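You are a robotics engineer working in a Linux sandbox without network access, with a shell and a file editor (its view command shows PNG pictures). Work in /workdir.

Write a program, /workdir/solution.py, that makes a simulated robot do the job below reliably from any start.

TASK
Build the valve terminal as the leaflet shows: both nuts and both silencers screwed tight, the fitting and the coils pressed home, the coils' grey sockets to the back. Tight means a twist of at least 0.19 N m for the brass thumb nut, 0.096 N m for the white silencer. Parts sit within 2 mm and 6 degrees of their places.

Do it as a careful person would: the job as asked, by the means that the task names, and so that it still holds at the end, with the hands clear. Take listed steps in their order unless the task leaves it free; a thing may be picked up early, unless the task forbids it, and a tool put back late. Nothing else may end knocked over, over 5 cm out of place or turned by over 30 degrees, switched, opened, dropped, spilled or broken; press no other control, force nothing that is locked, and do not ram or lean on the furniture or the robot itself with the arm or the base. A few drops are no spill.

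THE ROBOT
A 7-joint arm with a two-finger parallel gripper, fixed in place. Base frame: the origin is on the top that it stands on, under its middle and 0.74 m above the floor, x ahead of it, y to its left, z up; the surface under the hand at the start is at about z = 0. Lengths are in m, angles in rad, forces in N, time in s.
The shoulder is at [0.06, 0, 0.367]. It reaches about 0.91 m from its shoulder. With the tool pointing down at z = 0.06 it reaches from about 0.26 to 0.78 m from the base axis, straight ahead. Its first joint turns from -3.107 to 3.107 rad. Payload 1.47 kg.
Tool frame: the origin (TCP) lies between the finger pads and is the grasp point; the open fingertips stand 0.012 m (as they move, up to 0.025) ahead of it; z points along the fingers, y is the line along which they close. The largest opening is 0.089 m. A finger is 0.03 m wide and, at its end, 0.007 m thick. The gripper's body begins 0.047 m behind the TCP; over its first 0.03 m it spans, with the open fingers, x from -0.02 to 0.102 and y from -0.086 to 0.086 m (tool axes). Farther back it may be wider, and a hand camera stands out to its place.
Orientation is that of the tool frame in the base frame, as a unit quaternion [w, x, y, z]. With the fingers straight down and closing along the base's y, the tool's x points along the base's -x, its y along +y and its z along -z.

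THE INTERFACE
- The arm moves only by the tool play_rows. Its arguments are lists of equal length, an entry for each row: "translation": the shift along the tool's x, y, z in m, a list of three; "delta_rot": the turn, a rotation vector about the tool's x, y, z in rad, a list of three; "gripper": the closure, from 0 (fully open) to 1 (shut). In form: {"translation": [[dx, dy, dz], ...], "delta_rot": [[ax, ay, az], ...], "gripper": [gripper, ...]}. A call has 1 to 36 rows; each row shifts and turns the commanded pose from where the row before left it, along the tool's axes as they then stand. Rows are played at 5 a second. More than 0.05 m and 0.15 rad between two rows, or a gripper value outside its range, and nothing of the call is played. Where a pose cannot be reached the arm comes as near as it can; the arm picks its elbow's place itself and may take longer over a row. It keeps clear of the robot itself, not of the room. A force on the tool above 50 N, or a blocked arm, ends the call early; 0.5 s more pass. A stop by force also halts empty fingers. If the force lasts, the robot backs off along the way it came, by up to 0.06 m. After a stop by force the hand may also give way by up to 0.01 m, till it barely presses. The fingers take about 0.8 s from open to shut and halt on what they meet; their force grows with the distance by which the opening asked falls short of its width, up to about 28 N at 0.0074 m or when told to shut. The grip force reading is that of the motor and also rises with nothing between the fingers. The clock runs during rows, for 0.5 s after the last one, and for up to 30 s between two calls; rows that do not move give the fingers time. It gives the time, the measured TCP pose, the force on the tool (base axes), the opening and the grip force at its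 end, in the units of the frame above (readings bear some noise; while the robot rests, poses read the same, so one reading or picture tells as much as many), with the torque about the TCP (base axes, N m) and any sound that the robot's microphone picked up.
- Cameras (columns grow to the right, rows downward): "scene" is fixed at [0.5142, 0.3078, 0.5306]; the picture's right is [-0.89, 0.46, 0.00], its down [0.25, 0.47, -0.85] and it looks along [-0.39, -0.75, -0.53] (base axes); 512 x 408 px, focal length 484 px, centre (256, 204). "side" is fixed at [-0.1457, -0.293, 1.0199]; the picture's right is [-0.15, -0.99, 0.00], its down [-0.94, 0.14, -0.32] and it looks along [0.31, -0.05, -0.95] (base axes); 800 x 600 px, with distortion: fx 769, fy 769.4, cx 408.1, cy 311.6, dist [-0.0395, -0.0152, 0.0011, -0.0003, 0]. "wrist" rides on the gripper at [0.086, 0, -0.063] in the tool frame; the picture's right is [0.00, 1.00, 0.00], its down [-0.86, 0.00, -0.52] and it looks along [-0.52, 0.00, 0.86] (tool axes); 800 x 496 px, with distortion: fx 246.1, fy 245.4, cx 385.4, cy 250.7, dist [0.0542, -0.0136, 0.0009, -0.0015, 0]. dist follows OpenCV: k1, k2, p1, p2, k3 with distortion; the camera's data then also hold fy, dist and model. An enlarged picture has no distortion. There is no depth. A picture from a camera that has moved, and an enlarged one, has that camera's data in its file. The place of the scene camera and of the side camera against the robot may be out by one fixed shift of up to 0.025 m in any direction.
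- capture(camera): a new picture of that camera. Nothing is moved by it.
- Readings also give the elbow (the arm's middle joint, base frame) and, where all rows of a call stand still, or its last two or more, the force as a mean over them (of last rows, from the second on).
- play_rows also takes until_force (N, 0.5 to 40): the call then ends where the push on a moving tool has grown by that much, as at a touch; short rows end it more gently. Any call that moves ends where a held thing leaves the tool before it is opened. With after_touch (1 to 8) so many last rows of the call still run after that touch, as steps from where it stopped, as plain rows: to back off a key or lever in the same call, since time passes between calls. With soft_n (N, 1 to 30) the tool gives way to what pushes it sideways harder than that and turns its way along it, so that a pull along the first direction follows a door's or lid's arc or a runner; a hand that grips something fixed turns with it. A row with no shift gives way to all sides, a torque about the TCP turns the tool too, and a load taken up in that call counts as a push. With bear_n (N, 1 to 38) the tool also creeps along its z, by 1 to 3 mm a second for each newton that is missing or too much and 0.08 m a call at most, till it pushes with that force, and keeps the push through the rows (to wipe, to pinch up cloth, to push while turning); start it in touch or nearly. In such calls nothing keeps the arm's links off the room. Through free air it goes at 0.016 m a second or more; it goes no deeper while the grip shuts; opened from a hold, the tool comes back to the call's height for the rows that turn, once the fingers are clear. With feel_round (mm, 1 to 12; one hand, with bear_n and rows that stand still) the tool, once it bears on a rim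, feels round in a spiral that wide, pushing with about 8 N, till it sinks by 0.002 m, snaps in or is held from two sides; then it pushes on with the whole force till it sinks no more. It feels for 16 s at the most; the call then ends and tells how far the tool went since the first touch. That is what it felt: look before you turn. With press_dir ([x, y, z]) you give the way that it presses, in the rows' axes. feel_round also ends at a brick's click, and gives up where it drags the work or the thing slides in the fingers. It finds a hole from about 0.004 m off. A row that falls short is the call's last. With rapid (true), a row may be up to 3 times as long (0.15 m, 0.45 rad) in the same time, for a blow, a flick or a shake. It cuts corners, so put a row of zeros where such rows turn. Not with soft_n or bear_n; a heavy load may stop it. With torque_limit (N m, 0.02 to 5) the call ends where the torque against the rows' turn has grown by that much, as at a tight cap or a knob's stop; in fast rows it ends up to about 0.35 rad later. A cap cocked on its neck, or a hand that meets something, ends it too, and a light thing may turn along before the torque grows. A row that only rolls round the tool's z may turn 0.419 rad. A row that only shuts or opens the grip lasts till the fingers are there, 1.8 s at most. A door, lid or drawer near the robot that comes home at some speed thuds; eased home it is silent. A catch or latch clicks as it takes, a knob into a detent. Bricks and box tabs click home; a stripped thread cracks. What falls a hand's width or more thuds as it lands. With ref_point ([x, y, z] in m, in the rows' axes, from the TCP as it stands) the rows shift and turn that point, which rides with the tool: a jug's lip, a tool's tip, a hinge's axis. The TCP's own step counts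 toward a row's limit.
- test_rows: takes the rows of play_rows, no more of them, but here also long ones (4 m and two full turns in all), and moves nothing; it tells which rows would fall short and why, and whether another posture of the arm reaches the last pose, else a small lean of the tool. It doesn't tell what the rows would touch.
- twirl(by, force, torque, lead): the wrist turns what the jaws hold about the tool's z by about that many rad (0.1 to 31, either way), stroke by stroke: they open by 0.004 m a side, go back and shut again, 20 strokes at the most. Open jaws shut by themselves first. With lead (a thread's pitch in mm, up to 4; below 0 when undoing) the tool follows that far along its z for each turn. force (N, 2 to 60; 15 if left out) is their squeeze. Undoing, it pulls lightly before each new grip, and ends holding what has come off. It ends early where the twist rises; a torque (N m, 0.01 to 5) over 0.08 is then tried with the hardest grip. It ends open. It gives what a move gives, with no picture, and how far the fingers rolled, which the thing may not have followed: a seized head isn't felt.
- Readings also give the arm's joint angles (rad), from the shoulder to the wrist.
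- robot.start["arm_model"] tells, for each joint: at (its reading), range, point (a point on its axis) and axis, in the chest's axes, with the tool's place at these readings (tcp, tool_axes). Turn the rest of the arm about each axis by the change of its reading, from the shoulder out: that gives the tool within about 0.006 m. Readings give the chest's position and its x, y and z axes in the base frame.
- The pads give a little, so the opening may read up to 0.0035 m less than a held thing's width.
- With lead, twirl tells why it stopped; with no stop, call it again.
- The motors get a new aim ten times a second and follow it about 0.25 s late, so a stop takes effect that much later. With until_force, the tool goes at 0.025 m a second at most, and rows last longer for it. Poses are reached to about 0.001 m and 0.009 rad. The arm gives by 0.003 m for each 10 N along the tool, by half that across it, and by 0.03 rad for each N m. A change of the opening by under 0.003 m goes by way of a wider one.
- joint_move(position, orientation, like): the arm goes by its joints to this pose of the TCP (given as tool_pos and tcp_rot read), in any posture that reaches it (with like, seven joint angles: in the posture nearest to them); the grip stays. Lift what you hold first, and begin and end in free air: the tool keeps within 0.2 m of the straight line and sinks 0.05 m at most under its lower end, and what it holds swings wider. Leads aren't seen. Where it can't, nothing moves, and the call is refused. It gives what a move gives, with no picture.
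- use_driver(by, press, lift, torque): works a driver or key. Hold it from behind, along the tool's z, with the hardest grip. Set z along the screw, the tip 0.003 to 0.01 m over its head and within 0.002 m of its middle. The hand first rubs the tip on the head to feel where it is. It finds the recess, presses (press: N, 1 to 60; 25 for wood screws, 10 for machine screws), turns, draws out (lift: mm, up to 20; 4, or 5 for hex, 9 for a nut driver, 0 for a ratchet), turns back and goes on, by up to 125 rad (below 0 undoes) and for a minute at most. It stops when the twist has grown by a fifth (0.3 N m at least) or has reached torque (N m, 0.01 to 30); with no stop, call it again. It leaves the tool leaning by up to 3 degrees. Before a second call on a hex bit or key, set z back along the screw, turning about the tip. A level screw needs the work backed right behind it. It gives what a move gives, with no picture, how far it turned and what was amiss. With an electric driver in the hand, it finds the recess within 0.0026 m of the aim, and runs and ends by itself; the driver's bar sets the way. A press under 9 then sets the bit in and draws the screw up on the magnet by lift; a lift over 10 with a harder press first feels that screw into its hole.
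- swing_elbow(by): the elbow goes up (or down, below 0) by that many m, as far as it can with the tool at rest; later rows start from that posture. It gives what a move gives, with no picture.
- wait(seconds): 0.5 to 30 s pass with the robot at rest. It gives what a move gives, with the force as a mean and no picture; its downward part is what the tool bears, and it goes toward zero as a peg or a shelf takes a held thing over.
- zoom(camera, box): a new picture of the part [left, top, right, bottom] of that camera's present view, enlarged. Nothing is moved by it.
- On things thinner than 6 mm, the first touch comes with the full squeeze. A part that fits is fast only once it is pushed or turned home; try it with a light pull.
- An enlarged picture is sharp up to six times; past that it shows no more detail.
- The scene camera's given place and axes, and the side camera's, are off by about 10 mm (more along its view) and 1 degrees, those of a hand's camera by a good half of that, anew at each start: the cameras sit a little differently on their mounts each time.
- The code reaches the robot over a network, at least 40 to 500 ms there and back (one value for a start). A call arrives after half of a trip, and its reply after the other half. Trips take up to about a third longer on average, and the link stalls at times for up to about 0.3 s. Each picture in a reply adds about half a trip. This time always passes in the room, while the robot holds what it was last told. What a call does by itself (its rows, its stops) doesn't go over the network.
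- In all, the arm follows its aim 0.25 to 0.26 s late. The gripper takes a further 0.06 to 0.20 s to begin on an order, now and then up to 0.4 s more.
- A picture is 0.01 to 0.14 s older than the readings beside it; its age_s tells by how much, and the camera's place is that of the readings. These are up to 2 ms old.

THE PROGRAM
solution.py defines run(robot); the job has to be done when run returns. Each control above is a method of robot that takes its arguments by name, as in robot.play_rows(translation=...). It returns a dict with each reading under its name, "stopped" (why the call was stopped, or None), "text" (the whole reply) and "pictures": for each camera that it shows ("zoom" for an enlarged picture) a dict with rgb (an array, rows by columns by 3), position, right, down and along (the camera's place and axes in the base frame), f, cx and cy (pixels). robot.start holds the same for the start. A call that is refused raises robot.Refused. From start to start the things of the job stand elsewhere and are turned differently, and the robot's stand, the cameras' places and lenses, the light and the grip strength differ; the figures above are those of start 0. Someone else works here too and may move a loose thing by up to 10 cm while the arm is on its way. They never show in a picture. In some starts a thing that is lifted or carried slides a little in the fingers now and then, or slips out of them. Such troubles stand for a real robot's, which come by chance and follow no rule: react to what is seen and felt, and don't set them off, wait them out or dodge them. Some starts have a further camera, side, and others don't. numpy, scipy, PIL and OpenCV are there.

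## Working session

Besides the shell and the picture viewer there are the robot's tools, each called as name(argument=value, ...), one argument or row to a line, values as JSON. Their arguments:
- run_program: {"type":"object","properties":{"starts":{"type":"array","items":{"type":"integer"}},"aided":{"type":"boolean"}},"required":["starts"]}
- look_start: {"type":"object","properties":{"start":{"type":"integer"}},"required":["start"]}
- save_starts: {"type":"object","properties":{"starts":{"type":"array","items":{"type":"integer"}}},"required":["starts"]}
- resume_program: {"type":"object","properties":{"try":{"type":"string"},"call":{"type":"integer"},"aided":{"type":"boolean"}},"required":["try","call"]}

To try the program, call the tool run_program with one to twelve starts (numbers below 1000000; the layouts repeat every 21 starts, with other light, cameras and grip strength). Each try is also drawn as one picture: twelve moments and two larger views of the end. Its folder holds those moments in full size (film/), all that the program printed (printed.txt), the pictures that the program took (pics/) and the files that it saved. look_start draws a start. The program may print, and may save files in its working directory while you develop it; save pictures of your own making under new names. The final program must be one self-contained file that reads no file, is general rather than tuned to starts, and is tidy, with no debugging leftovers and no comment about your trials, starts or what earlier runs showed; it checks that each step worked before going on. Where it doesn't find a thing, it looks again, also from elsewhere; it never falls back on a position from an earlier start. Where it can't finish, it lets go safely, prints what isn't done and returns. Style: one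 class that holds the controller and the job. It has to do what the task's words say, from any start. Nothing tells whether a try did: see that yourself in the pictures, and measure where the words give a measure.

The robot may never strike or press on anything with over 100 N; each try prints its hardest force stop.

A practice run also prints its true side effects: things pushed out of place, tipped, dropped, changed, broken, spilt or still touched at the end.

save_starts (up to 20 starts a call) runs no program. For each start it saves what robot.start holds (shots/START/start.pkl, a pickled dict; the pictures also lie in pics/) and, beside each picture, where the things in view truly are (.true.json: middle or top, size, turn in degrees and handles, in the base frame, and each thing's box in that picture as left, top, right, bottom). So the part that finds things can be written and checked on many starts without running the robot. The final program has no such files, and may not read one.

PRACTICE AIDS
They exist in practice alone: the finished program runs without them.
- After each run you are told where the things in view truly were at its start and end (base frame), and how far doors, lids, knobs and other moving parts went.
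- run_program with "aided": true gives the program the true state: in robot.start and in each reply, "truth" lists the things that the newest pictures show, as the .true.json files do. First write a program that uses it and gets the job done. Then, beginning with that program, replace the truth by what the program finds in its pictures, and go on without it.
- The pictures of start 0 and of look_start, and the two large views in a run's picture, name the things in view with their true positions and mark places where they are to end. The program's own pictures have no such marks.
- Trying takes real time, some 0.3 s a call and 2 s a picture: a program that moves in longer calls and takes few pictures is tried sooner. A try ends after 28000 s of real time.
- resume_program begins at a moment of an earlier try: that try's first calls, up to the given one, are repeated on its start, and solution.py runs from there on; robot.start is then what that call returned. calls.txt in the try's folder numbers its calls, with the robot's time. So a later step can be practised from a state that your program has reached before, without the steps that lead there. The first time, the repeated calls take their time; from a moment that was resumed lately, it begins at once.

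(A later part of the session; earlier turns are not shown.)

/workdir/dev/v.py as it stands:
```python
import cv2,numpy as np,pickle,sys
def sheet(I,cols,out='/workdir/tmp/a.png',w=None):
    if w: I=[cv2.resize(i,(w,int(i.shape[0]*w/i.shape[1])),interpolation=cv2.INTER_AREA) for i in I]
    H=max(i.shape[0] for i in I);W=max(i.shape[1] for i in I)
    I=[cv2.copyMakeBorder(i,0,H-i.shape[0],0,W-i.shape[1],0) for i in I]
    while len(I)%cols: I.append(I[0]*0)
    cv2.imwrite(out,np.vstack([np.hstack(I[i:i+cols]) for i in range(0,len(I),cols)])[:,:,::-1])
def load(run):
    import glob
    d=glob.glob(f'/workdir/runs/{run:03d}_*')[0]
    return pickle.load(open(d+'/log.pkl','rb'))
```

```bash
cd /workdir; cat > dev/lay.py <<'E'
import json,glob,numpy as np,pickle
def truth(s):
    T={}
    for f in glob.glob(f'/workdir/shots/{s%21}/pics/*.true.json'):
        for t in json.load(open(f))['things']: T[(t['name'],tuple(t['centre']))]=t
    return list(T.values())
if __name__=='__main__':
  for s in range(20):
    T=truth(s); L=[t for t in T if t['name']=='leaflet']; R=[t for t in T if t['name']=='seal rest']
    st=pickle.load(open(f'/workdir/shots/{s}/start.pkl','rb')); w=st['pictures']['wrist']
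    P=np.array([t['centre'][:2] for t in T if t['name'] not in('leaflet','seal rest')])*1e3
    if L:
        a=np.radians(L[0]['yaw']); c=np.array(L[0]['centre'][:2])*1e3; Q=(P-c)@np.array([[np.cos(a),-np.sin(a)],[np.sin(a),np.cos(a)]])
        print(s,len(P),'leaf',L[0]['yaw'],L[0]['size'],'rest',R and R[0]['yaw'],'x',Q[:,0].min().round(),Q[:,0].max().round(),'y',Q[:,1].min().round(),Q[:,1].max().round(),'f',round(w['f'],1),w['rgb'].shape,round(w['cx']),round(w['cy']))
    else: print(s,len(P),'no leaflet',w['rgb'].shape)
E
python3 dev/lay.py; cat runs/012_start7/pics/000_wrist.json; echo; cat runs/012_start7/pics/011_zoom.json; echo;  cat runs/012_start7/pics/017_zoom.json; sed -n 11,12p runs/012_start7/calls.txt | cut -c1-300; python3 -c "
import numpy as np;print(np.load('dev/cal7.npy'))"
```

```text
0 15 leaf -93.0 [0.42, 0.193, 0.265] rest [] x -337.0 417.0 y -501.0 -136.0 f 246.1 (496, 800, 3) 385 251
1 15 no leaflet (496, 800, 3)
2 16 no leaflet (496, 800, 3)
3 15 no leaflet (496, 800, 3)
4 15 no leaflet (496, 800, 3)
5 15 no leaflet (496, 800, 3)
6 16 no leaflet (496, 800, 3)
7 15 no leaflet (496, 800, 3)
8 15 no leaflet (496, 800, 3)
9 15 leaf 1.0 [0.42, 0.193, 0.265] rest [] x -308.0 360.0 y -551.0 -72.0 f 246.1 (496, 800, 3) 385 251
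10 15 leaf -45.0 [0.42, 0.193, 0.265] rest [] x -373.0 412.0 y -493.0 -45.0 f 246.1 (496, 800, 3) 385 251
11 16 no leaflet (496, 800, 3)
12 15 no leaflet (496, 800, 3)
13 15 leaf -90.0 [0.42, 0.193, 0.265] rest [] x -437.0 375.0 y -474.0 -147.0 f 246.1 (496, 800, 3) 385 251
14 15 no leaflet (496, 800, 3)
15 15 leaf -46.0 [0.42, 0.193, 0.265] rest [] x -276.0 370.0 y -508.0 -79.0 f 246.1 (496, 800, 3) 385 251
16 16 no leaflet (496, 800, 3)
17 15 no leaflet (496, 800, 3)
18 15 leaf -45.0 [0.42, 0.193, 0.265] rest [] x -309.0 402.0 y -479.0 -107.0 f 246.1 (496, 800, 3) 385 251
19 15 leaf -47.0 [0.42, 0.193, 0.265] rest [] x -307.0 461.0 y -408.0 -72.0 f 246.1 (496, 800, 3) 385 251
{"position": [0.3664, 0.099, 0.3444], "right": [-0.0007, 1.0, 0.0008], "down": [0.8562, 0.0002, 0.5167], "along": [0.5167, 0.0011, -0.8562], "f": 246.1, "cx": 385.4, "cy": 250.7, "fy": 245.4, "dist": [0.0542, -0.0136, 0.0009, -0.0015, 0], "model": "radial", "age_s": 0.038}
{"position": [0.8105, -0.2768, 0.1335], "right": [-0.343, -0.9394, -0.0022], "down": [-0.9355, 0.3414, 0.0905], "along": [-0.0843, 0.0331, -0.9959], "f": 830.2, "cx": 400.5, "cy": 3.0, "age_s": 0.03}
{"position": [0.5324, -0.3261, 0.1367], "right": [-0.6404, -0.768, -0.0041], "down": [-0.765, 0.6373, 0.0924], "along": [-0.0684, 0.0624, -0.9957], "f": 830.2, "cx": 400.5, "cy": 3.0, "age_s": 0.027}11 18.9 s joint_move
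12 20.5 s play_rows
[-7.96856587e-04  3.20757780e-03 -6.40396578e-03  2.97871537e-03
  5.85560817e-03 -9.00305367e-04  4.54495230e-01 -9.92497360e-02
  3.05320160e-02 -7.84651604e-01 -1.03627431e-01  5.98162802e-03
  1.03681902e-01  5.97611137e-03 -6.78088267e-02  2.09138018e-02
  9.48331099e-01  9.96251338e-01  2.33906096e-03  4.85153141e-03
  4.85710586e-03  5.18102018e-03]
```

```bash
cd /workdir; grep -h -i "commanded" runs/*/printed.txt | cut -c1-420 | sort | uniq | head -5; echo; cat dev/e7.py | head -70; cut -c1-200 runs/012_start7/printed.txt | head -60
```

```text
0 0.0886 [0.3298, -0.28, 0.0123] [0.3296, -0.2801, 0.0123] [0.1, 0.1, 0.48] stopped in row 2: the force on the tool changed by as much as was asked; the commanded pose now lies on the row's line, as far along as the tool got
0.3 0.0619 [0.3309, -0.2795, 0.0207] [0.3309, -0.2794, 0.0207] [0.13, -0.51, 0.6] stopped in row 2: the force on the tool changed by as much as was asked; the commanded pose now lies on the row's line, as far along as the tool got
0.55 0.0401 [0.3288, -0.2801, 0.0241] [0.3286, -0.2802, 0.0241] [0.4, 0.33, 0.66] stopped in row 2: the force on the tool changed by as much as was asked; the commanded pose now lies on the row's line, as far along as the tool got
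0.75 0.022 [0.3305, -0.2804, 0.0253] [0.3305, -0.2804, 0.0253] [-0.1, -0.26, 0.28] stopped in row 2: the force on the tool changed by as much as was asked; the commanded pose now lies on the row's line, as far along as the tool got
0.85 0.0126 [0.3317, -0.2793, 0.0252] [0.331, -0.2798, 0.0253] [0.01, -0.12, 0.68] stopped in row 2: the force on the tool changed by as much as was asked; the commanded pose now lies on the row's line, as far along as the tool got

def run(robot):
    a=Arm(robot); a.goto(a.p+[0,0,0.05]); r=np.radians
    def feel(p,f,w=3):
        bear(a,f,5,feel_round=w); show(a,'feel'); print('  depth',((p-a.mp)*1e3).round(1))
    def tch(p,f,d=.015):
        touch(a,[0,0,-d],f); show(a,'touch'); print('  depth',((p-a.mp)*1e3).round(1))
    R=tool(r(-20),0.45); X=np.array([.7711,-.2638,0]); p=X+[0,0,.022]-R[:,2]*.019
    qjump(a,p+[0,0,.1],R); a.goto(p+[0,0,.002],g=G(.035),quiet=True); fine(a,p,R); a.goto(p,g=1,hold=3,quiet=True); off=a.mR.T@(X-a.mp)
    a.snap([265,250,505,400]); a.goto(p+[0,0,.13],quiet=True)
    R=tool(r(-40),0.45); X=np.array([.5,-.3,0]); p=X-R@(off*[1,0,1]); qjump(a,p+[0,0,.1],R); a.goto(p+[0,0,.004],quiet=True); fine(a,p+[0,0,.003],R); a.snap([265,250,505,400])
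    tch(p,2); X=a.mp+a.mR@(off*[1,0,1]); leave(a,.03)
    off=pick(a,X[:2],r(-45),.011,.015,.035)
    p=over(a,man(-68,21,30),r(-135),off); tch(p,4); tch(p,8); feel(p,15); feel(p,25)
    leave(a,.022); a.goto(a.p,g=1,hold=3,quiet=True); tch(p,10,.04); tch(p,20); tch(p,30); a.goto(a.p+[0,0,.05],quiet=True)
    for i,xy in enumerate([[.3727,.103],[.3340,.1412],[.2958,.1793]]):
        off=pick(a,xy,r(-45),.0155,.058,.072,G(.053))
        p=over(a,man(-38+38*i+i,0,39-16),r(-45),off); feel(p,6); leave(a,.066)
    for i,(xy,yaw,y2) in enumerate([([.3884,-.1287],43.3,-45),([.3392,.283],149,-45),([.249,.0167],46,135)]):
        off=pick(a,xy,r(yaw),.012,.058,.075)
        p=over(a,man(-38+38*i+i,0,39),r(y2),off); feel(p,10); leave(a,.066)
    off=pick(a,[.5832,-.0411],r(-40.9),.002,.016,.035)
    p=over(a,man(0,-13,83),r(-45),off); feel(p,8); leave(a,.026)
    off=pick(a,[.4092,-.2756],r(-100),.010,.0245,.045)
    p=over(a,man(-66,-13,83),r(-100),off); feel(p,6)
    for i in range(4):
        a.keep(robot.twirl(by=30,lead=1.0,torque=0.25,force=20)); show(a,'twirl')
        if 'stopped' in a.r['text']: break
    a.p,a.R=a.mp,a.mR; leave(a,.035)
    off=pick(a,[.639,-.1621],r(67.7-90),.008,.0226,.04)
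    p=over(a,man(38,16,91),r(-135),off); tch(p,5,.035); tch(p,10,.035); feel(p,15); feel(p,25)
    leave(a,.03); a.goto(a.p,g=G(.012),hold=3,quiet=True); tch(p,10,.04); tch(p,20); tch(p,30); a.goto(a.p+[0,0,.05],quiet=True); a.snap([265,150,505,300])
    a.save()
goto 2 err [-0.2 -1.9  0.2] [-0.002 -0.002  0.   ] None
touch t 23.6 [ 493.3 -295.3   38.7] F [-0.7, 0.5, 0.5] gap 0.0146 27.8 ['stopped in row 1']
  depth [0.7 0.4 0.4]
touch t 47.5 [421.9 -36.   65.4] F [0.5, -0.3, 1.1] gap 0.0147 27.4 ['stopped in row 1']
  depth [-0.7 -0.3  1.1]
touch t 48.8 [421.4 -36.   65.2] F [-0.7, 0.9, 1.5] gap 0.0147 27.7 ['stopped in row 1']
  depth [-0.2 -0.3  1.3]
feel t 54.5 [422.1 -36.9  57.7] F [-2.59, -2.24, 7.56] gap 0.0147 28.2 ['the tool went since the first touch: [0.0007, -0.0003, -0.0073]', 'stopped in row 5']
  depth [-0.9  0.6  8.8]
feel t 64.3 [420.4 -38.5  55.5] F [-1.72, 0.6, 8.37] gap 0.0147 28.2 ['the tool went since the first touch: [-0.0019, -0.0017, -0.0017]', 'heard: snap', 'stopped in row 5']
  depth [ 0.8  2.2 11. ]
touch t 71.9 [419.8 -39.9  74. ] F [1.0, -0.2, 0.5] gap 0.0 22.1 ['stopped in row 1']
  depth [ 1.4  3.6 -7.5]
touch t 73.4 [419.7 -39.9  73.9] F [-0.9, 0.1, 2.8] gap 0.0 22.2 ['stopped in row 1']
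  depth [ 1.5  3.6 -7.4]
touch t 75.0 [419.4 -40.   73.9] F [-0.9, 0.8, 2.9] gap 0.0 21.9 ['stopped in row 1']
  depth [ 1.8  3.7 -7.4]
feel t 113.0 [427.2 -73.1  51.7] F [-0.08, -0.69, 4.96] gap 0.0581 13.8 ['the tool went since the first touch: [0.0, -0.0001, 0.0]']
  depth [0.6 0.5 8.6]
feel t 141.1 [454.3 -99.8  51.8] F [-1.73, 0.58, 3.65] gap 0.058 13.6 ['the tool went since the first touch: [-0.0009, 0.0001, -0.0081]', 'stopped in row 5']
  depth [ 1.  -0.2  8.5]
feel t 169.7 [ 481.3 -127.1   51.7] F [-1.84, 0.75, 4.02] gap 0.058 13.5 ['the tool went since the first touch: [-0.0019, 0.0006, -0.0094]', 'stopped in row 5']
  depth [ 1.8 -0.7  8.6]
feel t 216.2 [428.6 -75.5  66.2] F [-0.19, -0.61, 6.5] gap 0.058 28.0 ['the tool went since the first touch: [-0.0002, -0.0012, -0.0003]']
  depth [-0.8  2.9  6.4]
feel t 258.7 [ 454.  -100.3   66.4] F [0.2, -1.49, 6.5] gap 0.0576 27.6 ['the tool went since the first touch: [-0.0009, 0.0001, -0.0001]']
  depth [0.7 0.9 6.4]
feel t 289.6 [ 481.3 -127.1   66.1] F [-2.3, 0.44, 5.56] gap 0.0578 28.1 ['the tool went since the first touch: [-0.0012, 0.0006, -0.0051]', 'stopped in row 5']
  depth [ 1.8 -0.7  6.4]
feel t 333.9 [ 446.4 -111.3   89.6] F [0.17, -0.67, 5.89] gap 0.0158 28.4 ['the tool went since the first touch: [0.0002, -0.0015, -0.0007]']
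  depth [-1.   2.8 20.9]
feel t 365.5 [399.3 -60.8 115.4] F [0.65, -0.81, 5.09] gap 0.0246 27.8 ['the tool went since the first touch: [0.0006, 0.0007, -0.0008]', 'stopped in row 5']
  depth [-0.7 -1.   2.7]
twirl t 426.6 [398.1 -63.2 112.5] F [-0.23, 0.31, -0.14] gap 0.0377 0.0 ['fingers rolled: 16.93', 'strokes: 6']
twirl t 486.3 [397.7 -63.  110.6] F [-0.09, 0.1, -0.16] gap 0.0377 0.2 ['fingers rolled: 15.708', 'strokes: 6']
twirl t 548.6 [398.4 -63.2 108.3] F [-0.11, 0.06, -0.18] gap 0.0381 0.0 ['fingers rolled: 8.36', 'strokes: 7']
twirl t 615.8 [397.  -61.4 108. ] F [0.15, 0.08, -0.08] gap 0.0376 0.1 ['fingers rolled: 7.034', 'strokes: 9']
touch t 647.8 [ 493.5 -114.8   96.3] F [-0.6, -0.6, 0.1] gap 0.0226 27.9 ['heard: snap', 'stopped in row 1']
  depth [-0.7  0.2 27.9]
touch t 649.2 [ 493.5 -114.8   96.3] F [-0.6, -0.1, 0.2] gap 0.0226 28.0 ['stopped in row 1']
  depth [-0.7  0.2 27.9]
feel t 666.6 [ 493.2 -117.    96.1] F [0.56, 1.02, 7.63] gap 0.0236 27.6 ['the tool went since the first touch: [-0.0003, -0.0022, 0.0]']
  depth [-0.4  2.4 28.1]
feel t 674.4 [ 492.5 -114.9   95.8] F [1.62, 3.48, 8.13] gap 0.0236 28.2 ['the tool went since the first touch: [-0.0007, 0.0017, -0.0004]', 'stopped in row 5']
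  depth [ 0.3  0.3 28.4]
touch t 682.2 [ 493.1 -113.9  114.6] F [-0.1, 0.5, 0.2] gap 0.0114 0.0 ['stopped in row 2']
  depth [-0.3 -0.7  9.6]
touch t 683.7 [ 493.5 -114.1  114.6] F [-1.2, -0.8, 0.9] gap 0.0114 0.0 ['stopped in row 1']
  depth [-0.7 -0.5  9.6]
touch t 685.4 [ 494.  -114.1  114.5] F [0.3, 0.1, 1.3] gap 0.0114 0.1 ['stopped in row 1']
  depth [-1.2 -0.5  9.7]
```

```bash
mkdir -p /workdir/dev/src; cd /workdir/dev/src; cat > 10_geo.py <<'E'
"""Builds the valve terminal with the wrist camera and the force sensor.

Lengths are in mm and poses are 4 x 4 matrices in the base frame. A part's own frame stands on its
foot; the manifold's stands on the table under its middle hole, with x toward port 5 and y to the back.
"""
from functools import lru_cache
from itertools import product
from types import SimpleNamespace as Record

import cv2
import numpy as np
from numpy.linalg import inv, norm
from scipy.optimize import least_squares
from scipy.spatial.transform import Rotation


# Geometry

def frame(position=(0, 0, 0), turn=(0, 0, 0)):
    pose = np.eye(4)
    pose[:3, :3] = cv2.Rodrigues(np.array(turn, float))[0]
    pose[:3, 3] = position
    return pose


def level(x, y, z=0, yaw=0):
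    return frame((x, y, z), (0, 0, yaw))


def hand_frame(position, yaw, pitch=0):
    """Fingers down with the camera toward yaw; pitch swings the fingers toward the camera's side."""
    return level(*position, yaw) @ np.diag([1., -1, -1, 1]) @ frame(turn=(0, pitch, 0))


def raised(pose, by):
    return level(0, 0, by) @ pose


def nudged(pose, step, pivot):
    """The pose shifted by step[:3] and turned by step[3:] about the pivot."""
    return frame(pivot + step[:3], step[3:]) @ frame(-pivot) @ pose


def moved(pose, points):
    return np.asarray(points, float) @ pose[:3, :3].T + pose[:3, 3]


def turn_of(pose):
    return Rotation.from_matrix(pose[:3, :3]).as_rotvec()


def yaw_of(pose):
    return np.arctan2(pose[1, 0], pose[0, 0])


def wrap(angle):
    return (angle + np.pi) % (2 * np.pi) - np.pi


def unit(vectors):
    return vectors / np.maximum(norm(vectors, axis=-1, keepdims=True), 1e-9)


def lattice(*axes):
    return np.stack(np.meshgrid(*axes, indexing='ij'), -1).reshape(-1, len(axes))


# Shapes: every thing is a list of coloured convex prisms

def prism(outline, bottom, top, colour, taper=1.0):
    outline = np.array(outline, float)
    count, middle = len(outline), outline.mean(0)
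    this = np.arange(count)
    following = np.roll(this, -1)
    corners = np.r_[np.c_[outline, np.full(count, bottom)],
                    np.c_[middle + (outline - middle) * taper, np.full(count, top)]]
    sides = unit(np.cross(corners[following] - corners[this], corners[this + count] - corners[this]))
    edges = np.r_[np.c_[this, following, this, np.full(count, count)],
                  np.c_[this + count, following + count, this, np.full(count, count + 1)],
                  np.c_[following, following + count, this, following]]
    return Record(corners=corners, edges=edges, colour=colour, normals=np.r_[sides, [[0, 0, -1], [0, 0, 1]]],
                  levels=np.r_[(sides * corners[:count]).sum(1), -bottom, top])


def rod(radius, bottom, top, colour, at=(0, 0), taper=1.0):
    angles = np.arange(24) * np.pi / 12
    return prism(radius * np.c_[np.cos(angles), np.sin(angles)] + at, bottom, top, colour, taper)


def block(xs, ys, zs, colour):
    (left, right), (front, back) = sorted(xs), sorted(ys)
    return prism([(right, front), (right, back), (left, back), (left, front)], *zs, colour)


def hole(radius, z, at=(0, 0)):
    return rod(radius, z - .02, z + .02, 'hole', at)


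def body(solids, pose):
    return Record(solids=solids, pose=pose)


DECK = 30
STATIONS = (-38, 0, 38)
SUPPLY_PORT, EXHAUST_PORTS, STUDS = (-68, 21), ((-104, 6), (104, 6)), ((-66, -13), (66, -13))
AIR_HOLES = list(product(STATIONS, (-10, 0, 10)))
MANIFOLD = (
    [block((-120, 120), (-34, 34), (0, DECK), 'grey')]
    + [hole(2.35, DECK, at) for at in AIR_HOLES]
    + [hole(4.85, DECK, at) for at in EXHAUST_PORTS] + [hole(5.2, DECK, SUPPLY_PORT)]
    + [rod(2, DECK, 39, 'grey', at) for at in product(STATIONS, (-22, 22))]
    + [rod(radius, low, high, 'grey', at) for at in STUDS for radius, low, high in ((5.5, DECK, 63), (3, 63, 83))])
MANIFOLD_TRIM = (
    [block((side * 120, side * 140), (-34, 34), (0, 4), 'grey') for side in (-1, 1)]
    + [rod(4.5, 4, 9, 'grey', at) for at in product((-131, 131), (-20, 20))]
    + [block((x + side - 5, x + side + 5), (-48, -34), (7, 17), 'blue') for x in STATIONS for side in (-8, 8)])


def valve(cap):
    return [block((-11.5, 11.5), (-29, 29), (0, 7), 'grey'), block((-11.5, 11.5), (-17.5, 29), (7, 29), 'grey'),
            block((-11.3, 11.3), (-29, -17.5), (7, 29), cap), rod(4.45, 29, 58, 'brass', (0, 16))]


SHAPES = {
    'fitting': [rod(4.85, 0, 8.5, 'grey'), rod(7.5, 8.5, 24, 'grey'), rod(7.2, 24.5, 28.4, 'blue'), hole(4, 28.4)],
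    'silencer': [rod(4.75, 0, 7, 'black'), rod(9.85, 7, 20.7, 'black'), rod(9, 20.7, 40, 'white'),
                 rod(9, 40, 43, 'white', taper=.83)],
    'plate': [block((-11.5, 11.5), (-29, 29), (0, 3), 'green')]
    + [hole(radius, 3, (0, y)) for radius, y in ((2.5, -22), (2.8, -10), (2.8, 0), (2.8, 10), (2.5, 22))],
    'blue valve': valve('blue'),
    'red valve': valve('red'),
    'yellow valve': valve('yellow'),
    'bar': [block((-78, 78), (-8, 8), (0, 12), 'grey'), hole(3.6, 12, (-66, 0)), hole(3.6, 12, (66, 0))],
    'nut': [rod(7.4, 0, 9.2, 'brass'), rod(12.35, 9.2, 21, 'brass'), hole(3.5, 21)],
    'coil': [block((-11.3, 11.3), (-11.7, 11.7), (0, 26), 'black'), hole(5, 26),
             block((-7.9, 7.9), (11.7, 21.9), (5, 21), 'grey')],
}


def tip_ahead(gap):
    """How far the fingertips stand ahead of the TCP at this opening."""
    return float(np.interp(gap, (0, 12.6, 22, 40, 62, 88.6), (24.4, 25.2, 25.3, 24.1, 20.7, 12.3)))


@lru_cache(maxsize=None)
def finger_solids(gap):
    """Pad, rib, knuckle and the two links of both fingers, in the tool frame."""
    pieces = ((16.3, 0, 7.5, -42, 0), (9, 7, 13.5, -50, -12), (15, 0, 19, -62, -39),
              (8, 19, 34, -75, -47), (8, 34, 51, -100, -57))
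    tip = tip_ahead(gap)
    return [block((-half, half), (side * (gap / 2 + inner), side * min(gap / 2 + outer, 88)),
                  (tip + rear, tip + front), 'black')
            for side in (-1, 1) for half, inner, outer, rear, front in pieces]


def covered(points, eye, bodies):
    """Which points the bodies hide from the eye."""
    hidden = np.zeros(len(points), bool)
    for thing in bodies:
        into = inv(thing.pose)
        near, far = moved(into, points), moved(into, eye)
        for solid in thing.solids:
            if solid.colour == 'hole':
                continue
            start = near @ solid.normals.T - solid.levels + .15
            slope = (far - near) @ solid.normals.T + 1e-9
            crossing = -start / slope
            hidden |= np.where(slope < 0, crossing, 0).max(1) < np.where(slope > 0, crossing, 1).min(1)
    return hidden


def contour(thing, eye, spacing):
    """Points and tangents along the outlines and the top rims that a body shows to the eye."""
    local = moved(inv(thing.pose), eye)
    starts, spans = [], []
    for solid in thing.solids:
        facing, edges = solid.normals @ local > solid.levels, solid.edges
        shown = (facing[edges[:, 2]] != facing[edges[:, 3]]) | (facing[-1] & (edges[:, 3] == len(facing) - 1))
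        if solid.colour == 'hole':
            shown = edges[:, 3] == len(facing) - 1
        starts.append(solid.corners[edges[shown, 0]])
        spans.append(solid.corners[edges[shown, 1]] - starts[-1])
    starts, spans = np.concatenate(starts), np.concatenate(spans)
    counts = np.ceil(norm(spans, axis=1) / spacing).astype(int)
    edge = np.repeat(np.arange(len(counts)), counts)
    share = np.concatenate([(np.arange(count) + .5) / count for count in counts])
    return moved(thing.pose, starts[edge] + spans[edge] * share[:, None]), unit(spans[edge]) @ thing.pose[:3, :3].T
E
cat > 20_see.py <<'E'


# Pictures

def project(view, points, camera=None):
    camera = view.pose if camera is None else camera
    local = (points - camera[:3, 3]) @ camera[:3, :3]
    return view.centre + view.focal * local[..., :2] / np.maximum(local[..., 2:], 1)


def inside(view, pixels, border=2):
    return ((pixels > border) & (pixels < np.array(view.rgb.shape[1::-1]) - 1 - border)).all(-1)


def onto_plane(view, pixels, z):
    slopes = (np.array(pixels, float) - view.centre) / view.focal
    rays = np.c_[slopes, np.ones(len(slopes))] @ view.pose[:3, :3].T
    return view.pose[:3, 3] + rays * (view.pose[2, 3] - z) / np.maximum(-rays[:, 2:], .05)


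def sample(image, pixels):
    pixels = np.ascontiguousarray(pixels, np.float32)
    return cv2.remap(image, pixels, None, cv2.INTER_LINEAR, borderMode=cv2.BORDER_REPLICATE)


def peaks(score, least, span):
    rows, columns = np.nonzero((score > least) & (score >= cv2.dilate(score, np.ones((span, span), np.uint8))))
    return np.c_[rows, columns][np.argsort(-score[rows, columns])]


def trace(view, thing, others, reach):
    """Looks across a body's expected outline for the picture's edges, up to reach mm to either side."""
    eye = view.pose[:3, 3]
    points, tangents = contour(thing, eye, 1.3)
    seen = inside(view, project(view, points), 4) & ~covered(points, eye, [thing, view.fingers, *others])
    points, tangents = points[seen], tangents[seen]
    if len(points) < 12:
        return None
    pixels = project(view, points)
    normals = unit(project(view, points + .1 * tangents) - pixels)[:, ::-1] * (1, -1)
    scale = view.focal / ((points - eye) @ view.pose[:3, 2]).mean()
    half = int(2 * reach * scale) + 3
    offsets = np.arange(-half, half + 1) / 2
    profiles = sample(view.smooth, pixels[:, None] + normals[:, None] * offsets[:, None])
    slopes = norm(np.gradient(profiles, axis=1), axis=2) * 2
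    crest = (slopes[:, 1:-1] >= slopes[:, :-2]) & (slopes[:, 1:-1] >= slopes[:, 2:])
    merit = crest * np.sqrt(slopes[:, 1:-1]) * np.exp(-.5 * (offsets[1:-1] / offsets[-1]) ** 2)
    best, row = merit.argmax(1) + 1, np.arange(len(points))
    before, top, after = (slopes[row, best + k] for k in (-1, 0, 1))
    shift = offsets[best] + np.clip((after - before) / np.maximum(2 * top - before - after, 1e-6), -1, 1) / 4
    weights = np.clip((top - .015) / .025, 0, 1) * (merit.max(1) > 0)
    return Record(view=view, points=points, normals=normals, scale=scale, weights=weights,
                  found=pixels + normals * shift[:, None])


def misses(edges, points, camera=None):
    return ((project(edges.view, points, camera) - edges.found) * edges.normals).sum(1) / edges.scale


def fit(thing, views, others, freedom, axes=np.eye(3), reaches=(2.5, 1.8, 1.2, .8, .6, .6)):
    """Fits a body to the edges in the views; freedom bounds its shifts and turns along the given axes.

    Gives the pose and the share of the expected outline that the pictures bear out.
    """
    middle = np.concatenate([solid.corners for solid in thing.solids]).mean(0)
    pivot = moved(thing.pose, middle)
    basis = np.kron(np.eye(2), axes) * freedom
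    state, pose, support = np.zeros(6), thing.pose, 0
    for reach in reaches:
        traced = [trace(view, body(thing.solids, pose), others, reach) for view in views]
        traced = [edges for edges in traced if edges]
        if not traced:
            return pose, 0

        def errors(trial):
            change = nudged(thing.pose, basis @ trial, pivot) @ inv(pose)
            return np.concatenate([misses(edges, moved(change, edges.points)) for edges in traced])

        weights = np.concatenate([edges.weights for edges in traced])
        error = errors(state)
        slopes = np.array([errors(state + step) - error for step in np.eye(6) * .01]).T / .01
        change = np.zeros(6)
        for _ in range(6):
            trust = weights / (1 + ((error + slopes @ change) / (reach / 3)) ** 2)
            change = -np.linalg.solve(slopes.T * trust @ slopes + np.eye(6), slopes.T * trust @ error + state)
        state += change
        pose = nudged(thing.pose, basis @ state, pivot)
        tolerance = max(.35, .8 / min(edges.scale for edges in traced))
        support = np.mean(weights * (np.abs(error + slopes @ change) < tolerance))
    return pose, support


def find_manifold(view):
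    """The manifold's pose as the pattern of holes in its deck gives it, or None."""
    height, width = view.rgb.shape[:2]
    corners = onto_plane(view, [(0, 0), (width, 0), (0, height), (width, height)], DECK)[:, :2]
    low = np.maximum(corners.min(0), view.pose[:2, 3] - 450)
    xs, ys = (np.arange(a, b, .6) for a, b in zip(low, np.minimum(corners.max(0), view.pose[:2, 3] + 450)))
    pixels = project(view, lattice(xs, ys, [DECK])).reshape(len(xs), len(ys), 2)
    shade = sample(view.smooth, pixels).mean(2)
    small, large = ((cv2.GaussianBlur(shade, (0, 0), 2.6 * size) - cv2.GaussianBlur(shade, (0, 0), size))
                    * inside(view, pixels) for size in (2, 4.5))
    spots = peaks(small, .04, 7)[:600] @ (1, 1j)
    first, last = np.nonzero(np.abs(np.abs(spots - spots[:, None]) * .6 / 76 - 1) < .07)
    middles, steps = (spots[first] + spots[last]) / 2, (spots[last] - spots[first]) / 76

    def darkness(response, places):
        cells = middles[:, None] + steps[:, None] * (np.array(places) @ (1, 1j))
        values = response[np.clip(np.round(cells.real).astype(int), 0, len(xs) - 1),
                          np.clip(np.round(cells.imag).astype(int), 0, len(ys) - 1)]
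        return np.clip(values / .08, -1, 1)

    between = list(product(STATIONS, (-5, 5))) + list(product((-19, 19), (-10, 0, 10)))
    scores = (darkness(small, AIR_HOLES).sum(1) + 2 * darkness(large, [SUPPLY_PORT, *EXHAUST_PORTS]).sum(1)
              - np.maximum(darkness(small, between), 0).sum(1))
    if not len(scores) or scores.max() < 10:
        return None
    best = scores.argmax()
    seen = np.r_[low + .6 * np.array([middles[best].real, middles[best].imag]), DECK]
    middle = view.pose[:3, 3] + (seen - view.pose[:3, 3]) / (.6 * abs(steps[best]))
    return level(*middle - (0, 0, DECK), np.angle(steps[best]))


def adjust_mount(sightings, manifold):
    """The camera mount's error and the manifold's pose that agree best with edges seen from several sides.

    Each sighting is (edges, their points in the manifold's frame).
    """
    spread = np.array([8, 8, 8, .015, .015, .015, 50, 50, .2, .005, .005])

    def unpack(state):
        values = state * spread
        return frame(values[:3], values[3:6]), manifold @ level(*values[6:8], 0, values[8]), values[9:]

    def errors(state):
        mount, pose, lean = unpack(state)
        return np.concatenate([state * .1] + [
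            edges.weights * misses(edges, moved(pose, points), nudged(
                edges.view.given @ mount, np.r_[0, 0, 0, lean, 0], edges.view.fingers.pose[:3, 3]))
            for edges, points in sightings])

    state = least_squares(errors, np.zeros(11)).x
    state = least_squares(errors, state, loss='soft_l1', f_scale=.15).x
    return (*unpack(state)[:2], np.median(np.abs(errors(state))))
E
cat > 40_job.py <<'E'


FULL_OPENING = 88.7
SHOULDER = np.array([60., 0])
CRUISE = 345


class ValveTerminalJob:
    """Controls the arm and does the job."""

    def __init__(self, robot):
        self.robot = robot
        self.reading = robot.start
        self.aim = self.tool()
        self.opening = FULL_OPENING
        model, chest = robot.start['arm_model'], np.array(robot.start['chest position'])
        self.joint_zero, self.joint_range = np.array(model['at']), np.array(model['range'])
        self.joint_points, self.joint_axes = (model['point'] + chest) * 1000, unit(np.array(model['axis']))
        self.tool_zero = frame((model['tcp'] + chest) * 1000, turn_of(np.array(model['tool_axes']).T))
        self.lens = robot.start['pictures']['wrist']
        self.mount = inv(self.aim) @ self.camera_of(self.lens)
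        self.mount_error = np.eye(4)
        self.manifold = None

    # Readings and kinematics

    def call(self, control, **arguments):
        self.reading = getattr(self.robot, control)(**arguments)
        return self.reading

    def tool(self):
        turn = Rotation.from_quat(np.roll(self.reading['tcp_rot'], -1)).as_rotvec()
        return frame(np.array(self.reading['tool_pos']) * 1000, turn)

    def joints(self):
        return np.array(self.reading['joint angles'])

    def gap(self):
        return self.reading['finger_gap'] * 1000

    def forward(self, joints):
        """The tool's pose, and a point and the axis of each joint."""
        chain, points, axes = np.eye(4), [], []
        for point, axis, angle in zip(self.joint_points, self.joint_axes, joints - self.joint_zero):
            points.append(moved(chain, point))
            axes.append(chain[:3, :3] @ axis)
            chain = chain @ frame(point, axis * angle) @ frame(-point)
        return chain @ self.tool_zero, np.array(points), np.array(axes)

    def posture(self, pose):
        """Joint angles for a pose with the elbow upright, or None where they would be near a limit."""
        azimuth = np.arctan2(pose[1, 3], pose[0, 3] - SHOULDER[0])
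        joints = np.array([azimuth, .2, 0, 1.9, 0, 1, wrap(azimuth - yaw_of(pose))])
        low, high = self.joint_range.T + [[.06], [-.06]]
        for _ in range(40):
            now, points, axes = self.forward(joints)
            error = np.r_[(pose[:3, 3] - now[:3, 3]) / 1000, turn_of(pose @ now.T * 0 + pose @ inv(now))]
            if norm(error) < 2e-4:
                return joints if low[6] < joints[6] < high[6] else None
            slopes = np.r_[np.cross(axes, now[:3, 3] - points).T / 1000, axes.T] * (1, 1, 0, 1, 1, 1, 1)
            step = slopes.T @ np.linalg.solve(slopes @ slopes.T + 1e-4 * np.eye(6), error)
            joints = joints + step * min(1, .4 / np.abs(step).max())
            joints = np.r_[np.clip(joints, low, high)[:6], wrap(joints[6])]
        return None

    # Moves

    def rows(self, pose, step, turn_step=.14):
        shift, turn = pose[:3, 3] - self.aim[:3, 3], turn_of(inv(self.aim) @ pose)
        count = int(max(1, np.ceil(norm(shift) / step), np.ceil(norm(turn) / turn_step)))
        shifts = [(self.aim @ frame(turn=turn * k / count))[:3, :3].T @ shift / count / 1000 for k in range(count)]
        return [row.tolist() for row in shifts], [(turn / count).tolist()] * count

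    def glide(self, pose, step=40, rest=0, **options):
        """Goes in a straight line; tells whether it got there without a stop."""
        shifts, turns = (rows + [[0, 0, 0]] * rest for rows in self.rows(pose, step))
        closure = float(np.clip(1 - self.opening / FULL_OPENING, 0, 1))
        reply = self.call('play_rows', translation=shifts, delta_rot=turns, gripper=[closure] * len(shifts), **options)
        if reply['stopped']:
            line = unit(pose[:3, 3] - self.aim[:3, 3])
            self.aim = frame(line * (line @ (self.tool() - self.aim)[:3, 3])) @ self.aim
        else:
            self.aim = pose
        return not reply['stopped']

    def jump(self, pose, joints):
        """Goes by the joints; tells whether it got there."""
        orientation = np.roll(Rotation.from_matrix(pose[:3, :3]).as_quat(), 1)
        try:
            reply = self.call('joint_move', position=(pose[:3, 3] / 1000).tolist(),
                              orientation=orientation.tolist(), like=joints.tolist())
        except self.robot.Refused:
            return False
        self.aim = self.tool() if reply['stopped'] else pose
        return not reply['stopped']

    # Looking

    @staticmethod
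    def camera_of(picture):
        axes = np.array([picture['right'], picture['down'], picture['along']]).T
        return frame(np.array(picture['position']) * 1000, turn_of(axes))

    def look(self, point, width):
        """An enlarged wrist picture about that many mm wide around the point."""
        local = moved(inv(self.tool() @ self.mount @ self.mount_error), point)
        lens, size = self.lens, np.array(self.lens['rgb'].shape[1::-1])
        matrix = np.array([[lens['f'], 0, lens['cx']], [0, lens.get('fy', lens['f']), lens['cy']], [0, 0, 1]])
        middle = cv2.projectPoints(local[None], np.zeros(3), np.zeros(3), matrix,
                                   np.array(lens.get('dist', np.zeros(5)), float))[0].ravel()
        half = size * np.clip(lens['f'] * width / max(local[2], 1) / size[0], 1 / 6, .9) / 2
        middle = np.clip(middle, half + 1, size - half - 1)
        picture = self.robot.zoom(camera='wrist', box=np.r_[middle - half, middle + half].tolist())['pictures']['zoom']
        given = self.camera_of(picture)
        return Record(rgb=picture['rgb'], focal=picture['f'], centre=np.array([picture['cx'], picture['cy']]),
                      smooth=np.log(cv2.GaussianBlur(picture['rgb'].astype(np.float32), (0, 0), 1) + 20),
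                      given=given, pose=given @ self.mount_error,
                      fingers=body(finger_solids(round(self.gap())), self.tool()))

    def overlook(self, spot, width):
        """A picture from high above a spot on the table, or from as near to it as the arm likes to be."""
        radius, azimuth = norm(spot - SHOULDER), np.arctan2(*(spot - SHOULDER)[::-1])
        nadir = SHOULDER + np.clip(radius, 215, 680) * np.array([np.cos(azimuth), np.sin(azimuth)])
        pose = hand_frame((*nadir, CRUISE), azimuth + (0 if radius > 370 else 2.2)) @ frame((-self.mount[0, 3], 0, 0))
        joints = self.posture(pose)
        if joints is None or not self.jump(pose, joints):
            return None
        return self.look(np.r_[spot, 0], width)

    def locate_manifold(self):
        self.glide(raised(self.aim, max(0, CRUISE + 50 - self.aim[2, 3])))
        for radius, turn in product((400, 520, 280), (-.2, -.9, .5, -.55, .15, -1.4, 1.1, -2, 1.8)):
            view = self.overlook(SHOULDER + radius * np.array([np.cos(turn), np.sin(turn)]), 520)
            rough = find_manifold(view) if view else None
            if rough is not None and self.calibrate(rough):
                return
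        raise RuntimeError('the manifold was not found')

    def calibrate(self, rough):
        """Views the manifold from all round, which gives both its pose and the camera's true mount."""
        spot, sightings = rough[:2, 3], []
        azimuth = np.arctan2(*(spot - SHOULDER)[::-1])
        view = self.overlook(spot, 400)
        rough = find_manifold(view) if view else None
        if rough is None:
            return False
        for turn, height in ((-2.5, 200), (-1.25, 135), (0, 200), (1.25, 135), (2.5, 160)):
            pose = hand_frame((*rough[:2, 3], height), azimuth + turn) @ frame((-25, 0, 0))
            joints = self.posture(pose)
            if joints is None or not self.jump(pose, joints):
                continue
            view = self.look(moved(rough, (0, 0, DECK)), 330)
            seen = find_manifold(view)
            if seen is None:
                continue
            seen, support = fit(body(MANIFOLD, seen), [view], [], (5, 5, 5, .02, .02, .03))
            self.note('cal', turn, seen[:3, 3], support, view=view, pose=seen)
            if support > .3:
                edges = trace(view, body(MANIFOLD, seen), [], .6)
                sightings.append((edges, moved(inv(seen), edges.points)))
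        self.glide(raised(self.aim, CRUISE - self.aim[2, 3]))
        if len(sightings) < 3:
            return False
        mount_error, pose, scatter = adjust_mount(sightings, level(*rough[:2, 3], 0, yaw_of(rough)))
        self.note('mount', mount_error[:3, 3], turn_of(mount_error) * 1e3, pose[:2, 3], yaw_of(pose), scatter)
        self.mount_error, self.manifold = mount_error, body(MANIFOLD + MANIFOLD_TRIM, pose)
        return True
E
sed -i 's/turn_of(pose @ now.T \* 0 + pose @ inv(now))/turn_of(pose @ inv(now))/' 40_job.py
cat > ../dbg.py <<'E'


import pickle, time
np.set_printoptions(precision=2, suppress=True, linewidth=200)
LOG = []
def _note(self, *words, **data):
    if words: print(f"[{self.reading['clock']:.0f}]", *[round(float(w), 3) if isinstance(w, (float, np.floating)) else w for w in words])
    if data:
        v = data.get('view')
        if v is not None: data['view'] = Record(**{k: (cv2.imencode('.png', x)[1] if k == 'rgb' else x) for k, x in vars(v).items() if k in ('rgb', 'focal', 'centre', 'given', 'pose')}, hand=v.fingers.pose, gap=self.gap())
        LOG.append(dict(data, tag=words, clock=self.reading['clock']))
ValveTerminalJob.note = _note
def _save(job):
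    pickle.dump(dict(log=LOG, mount_error=job.mount_error, manifold=job.manifold and job.manifold.pose), open('log.pkl', 'wb'))
E
cat > ../t_survey.py <<'E'
def run(robot):
    job = ValveTerminalJob(robot); t=time.time()
    try:
        job.locate_manifold()
        for x, y in ((-350,130),(-350,-130),(0,-170),(0,100),(350,130),(350,-130)):
            view = job.overlook(moved(job.manifold.pose, (x, y, 0))[:2], 600)
            job.note('scan', x, y, view is not None, view=view)
    finally:
        _save(job); print('real', time.time()-t)
E
cd /workdir; cat > mk.sh <<'E'
#!/bin/bash
# usage: mk.sh tailfile
cd /workdir; cat dev/src/*.py > dev/core.py; cat dev/core.py dev/dbg.py dev/$1 > solution.py; python3 -m py_compile solution.py && wc -l dev/core.py
E
chmod +x mk.sh; ./mk.sh t_survey.py
```

```text
498 dev/core.py
```

run_program(
  starts=[7,0],
)

```text
start 7: the program ran to its end; ended at 59 s after 28 calls; force stops 0; side effects: none; picture: runs/015_start7/film.png
truly, at the start (base frame, m): green seal plate middle [0.296, 0.178, 0.018], turned -45.0 degrees; blue valve middle [0.388, -0.13, 0.029], turned 43.0 degrees; green seal plate middle [0.334, 0.14, 0.018], turned -45.0 degrees; red valve middle [0.34, 0.282, 0.029], turned 149.0 degrees; green seal plate middle [0.372, 0.102, 0.018], turned -45.0 degrees; yellow valve middle [0.249, 0.016, 0.029], turned -134.0 degrees; clamp bar middle [0.582, -0.041, 0.006], turned -41.0 degrees; black solenoid coil middle [0.698, -0.456, 0.013], turned -121.0 degrees; black solenoid coil middle [0.635, -0.162, 0.013], turned 68.0 degrees; black solenoid coil middle [0.776, -0.366, 0.013], turned -83.0 degrees; brass thumb nut middle [0.487, -0.067, 0.011], turned -124.0 degrees; brass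 thumb nut middle [0.409, -0.277, 0.011], turned 62.0 degrees; white silencer middle [0.725, -0.134, 0.022], turned -155.0 degrees; white silencer middle [0.342, -0.189, 0.022], turned -105.0 degrees; blue supply fitting middle [0.769, -0.266, 0.014], turned -67.0 degrees; seal rest middle [0.334, 0.14, 0.008], turned -45.0 degrees
truly, at the end (base frame, m): green seal plate middle [0.296, 0.178, 0.018], turned -45.0 degrees; blue valve middle [0.388, -0.13, 0.029], turned 43.0 degrees; green seal plate middle [0.334, 0.14, 0.018], turned -45.0 degrees; red valve middle [0.34, 0.282, 0.029], turned 149.0 degrees; green seal plate middle [0.372, 0.102, 0.018], turned -45.0 degrees; yellow valve middle [0.249, 0.016, 0.029], turned -134.0 degrees; clamp bar middle [0.582, -0.041, 0.006], turned -41.0 degrees; black solenoid coil middle [0.698, -0.456, 0.013], turned -121.0 degrees; black solenoid coil middle [0.635, -0.162, 0.013], turned 68.0 degrees; black solenoid coil middle [0.776, -0.366, 0.013], turned -83.0 degrees; brass thumb nut middle [0.487, -0.067, 0.011], turned -124.0 degrees; brass thumb nut middle [0.409, -0.277, 0.011], turned 62.0 degrees; white silencer middle [0.725, -0.134, 0.022], turned -155.0 degrees; white silencer middle [0.342, -0.189, 0.022], turned -105.0 degrees; blue supply fitting middle [0.769, -0.266, 0.014], turned -67.0 degrees; fitting holder middle [0.614, -0.302, 0.007], turned -45.0 degrees
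[18] cal -2.5 [456.24 -99.08  -7.2 ] 0.83
[22] cal -1.25 [455.19 -97.77  -7.2 ] 0.745
[26] cal 0 [453.61 -98.57  -6.68] 0.832
[30] cal 1.25 [ 452.98 -100.55   -7.27] 0.849
[34] cal 2.5 [ 454.83 -100.48   -6.47] 0.818
[39] mount [-12.3    3.84  -6.13] [   1.82  105.32 -171.87] [455.18 -99.2 ] -0.586 0.155
[42] scan -350 130 True
[45] scan -350 -130 True
[49] scan 0 -170 True
[52] scan 0 100 True
[56] scan 350 130 True
[58] scan 350 -130 True
real 49.427775382995605

start 0: the program ran to its end; ended at 54 s after 30 calls; force stops 0; side effects: none; picture: runs/015_start0/film.png
truly, at the start (base frame, m): green seal plate middle [0.239, -0.03, 0.018], turned -92.0 degrees; blue valve middle [0.259, -0.215, 0.029], turned 26.0 degrees; green seal plate middle [0.237, -0.084, 0.018], turned -92.0 degrees; red valve middle [0.11, -0.339, 0.029], turned -48.0 degrees; green seal plate middle [0.235, -0.138, 0.018], turned -92.0 degrees; yellow valve middle [0.379, -0.047, 0.029], turned 53.0 degrees; clamp bar middle [0.302, -0.344, 0.006], turned -92.0 degrees; black solenoid coil middle [0.051, -0.396, 0.013], turned 88.0 degrees; black solenoid coil middle [0.353, -0.318, 0.013], turned 76.0 degrees; black solenoid coil middle [0.268, -0.61, 0.013], turned -42.0 degrees; brass thumb nut middle [0.071, -0.512, 0.011], turned 141.0 degrees; brass thumb nut middle [0.194, -0.783, 0.011], turned 69.0 degrees; white silencer middle [0.259, -0.337, 0.022], turned -40.0 degrees; white silencer middle [0.294, -0.473, 0.022], turned 24.0 degrees; blue supply fitting middle [-0.015, -0.595, 0.014], turned -1.0 degrees; leaflet middle [0.498, -0.381, 0.133], turned -93.0 degrees
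truly, at the end (base frame, m): green seal plate middle [0.239, -0.03, 0.018], turned -92.0 degrees; blue valve middle [0.259, -0.215, 0.029], turned 26.0 degrees; green seal plate middle [0.237, -0.084, 0.018], turned -92.0 degrees; red valve middle [0.11, -0.339, 0.029], turned -48.0 degrees; green seal plate middle [0.235, -0.138, 0.018], turned -92.0 degrees; yellow valve middle [0.379, -0.047, 0.029], turned 53.0 degrees; clamp bar middle [0.302, -0.344, 0.006], turned -92.0 degrees; black solenoid coil middle [0.051, -0.396, 0.013], turned 88.0 degrees; black solenoid coil middle [0.353, -0.318, 0.013], turned 76.0 degrees; black solenoid coil middle [0.268, -0.61, 0.013], turned -42.0 degrees; brass thumb nut middle [0.071, -0.512, 0.011], turned 141.0 degrees; brass thumb nut middle [0.194, -0.783, 0.011], turned 69.0 degrees; white silencer middle [0.259, -0.337, 0.022], turned -40.0 degrees; white silencer middle [0.294, -0.473, 0.022], turned 24.0 degrees; blue supply fitting middle [-0.015, -0.595, 0.014], turned -1.0 degrees; fitting holder middle [0.17, -0.598, 0.007], turned -90.0 degrees
[22] cal -2.5 [ 206.5  -335.54   -1.21] 0.775
[25] cal -1.25 [ 196.43 -335.65   -1.01] 0.742
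[29] cal 0 [ 193.38 -344.92   -1.03] 0.882
[34] cal 1.25 [ 200.8  -350.96   -1.59] 0.882
[37] cal 2.5 [ 209.49 -344.96   -0.87] 0.849
[39] mount [ 6.44  0.29 -1.43] [   2.   -125.84  211.43] [ 201.4  -343.96] -1.814 0.127
[42] scan -350 130 True
[44] scan -350 -130 True
[47] scan 0 -170 True
[50] scan 0 100 True
[52] scan 350 130 True
[54] scan 350 -130 True
real 52.99751377105713
```

```bash
cd /workdir; python3 - <<'E'
import re
p='dev/src/40_job.py'; s=open(p).read()
s=s.replace("""        for turn, height in ((-2.5, 200), (-1.25, 135), (0, 200), (1.25, 135), (2.5, 160)):
            pose = hand_frame((*rough[:2, 3], height), azimuth + turn) @ frame((-25, 0, 0))
""","""        for turn, place in ((-2.5, (-50, 0, 190)), (-1.25, (50, -15, 135)), (0, (0, 25, 200)),
                            (1.25, (-50, -15, 135)), (2.5, (50, 10, 150))):
            pose = hand_frame(moved(level(*rough[:2, 3], 0, yaw_of(rough)), place), azimuth + turn) @ frame((-25, 0, 0))
""")
open(p,'w').write(s)
p='dev/src/20_see.py'; s=open(p).read()
s=s.replace("[state * .1] +","[state * .7] +")
open(p,'w').write(s)
p='dev/dbg.py'; s=open(p).read()
s=s.replace("""    if words: print(f"[{self.reading['clock']:.0f}]", *[round(float(w), 3) if isinstance(w, (float, np.floating)) else w for w in words])""",
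"""    if words:
        with open('trace.txt', 'a') as f: print(f"[{self.reading['clock']:.0f}]", *[round(float(w), 3) if isinstance(w, (float, np.floating)) else w for w in words], file=f)""")
open(p,'w').write(s)
E
cat > dev/u.py <<'E'
import sys,glob,pickle,json,time
sys.path.insert(0,'/workdir/dev')
exec(''.join(open(f).read() for f in sorted(glob.glob('/workdir/dev/src/*.py'))))
from v import sheet
np.set_printoptions(precision=2, suppress=True, linewidth=200)
def rundir(run,start=None): return sorted(glob.glob(f'/workdir/runs/{run:03d}_start{"*" if start is None else start}'))
def load(run,start=None):
    d=pickle.load(open((run if isinstance(run,str) else rundir(run,start)[0])+'/log.pkl','rb'))
    for e in d['log']:
        v=e.get('view')
        if v is not None:
            v.rgb=cv2.imdecode(v.rgb,1); v.fingers=body(finger_solids(round(v.gap)),v.hand)
            v.smooth=np.log(cv2.GaussianBlur(v.rgb.astype(np.float32),(0,0),1)+20)
    return d
def ortho(views,M,xs,ys,z=0):
    G=lattice(ys[::-1],xs,[z])[:,[1,0,2]]; W=moved(M,G); best=np.full(len(G),1e9); out=np.zeros((len(G),3),np.uint8)
    for v in views:
        px=project(v,W); d=norm(W[:,:2]-v.pose[:2,3],axis=1); k=inside(v,px)&(d<best)
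        out[k]=sample(v.rgb,px.reshape(len(ys),len(xs),2)).reshape(-1,3)[k]; best[k]=d[k]
    return out.reshape(len(ys),len(xs),3)
def draw(view,things,others=(),gain=1.3,col=(255,0,0)):
    im=np.clip(view.rgb*gain,0,255).astype(np.uint8); eye=view.pose[:3,3]
    for t in things:
        P,_=contour(t,eye,1.); P=P[~covered(P,eye,[t,view.fingers,*others])]
        for u in project(view,P): cv2.circle(im,tuple(np.round(np.clip(u,-9,9999)*4).astype(int)),4,col,-1,shift=2)
    return im
E
cat > tmp/q.py <<'E'
exec(open('/workdir/dev/u.py').read())
I=[]
for s,M in((7,level(454.5,-99.3,0,-.785)),(0,level(201,-344,0,-1.6))):
    d=load(15,s); V=[e['view'] for e in d['log'] if e['tag'][0]=='scan']
    for v in V: v.pose=v.given
    I.append(ortho(V,M,np.arange(-700,700,1.),np.arange(-400,400,1.)))
sheet(I,1,w=1200)
E
python3 tmp/q.py
```

```text
(no output)
```

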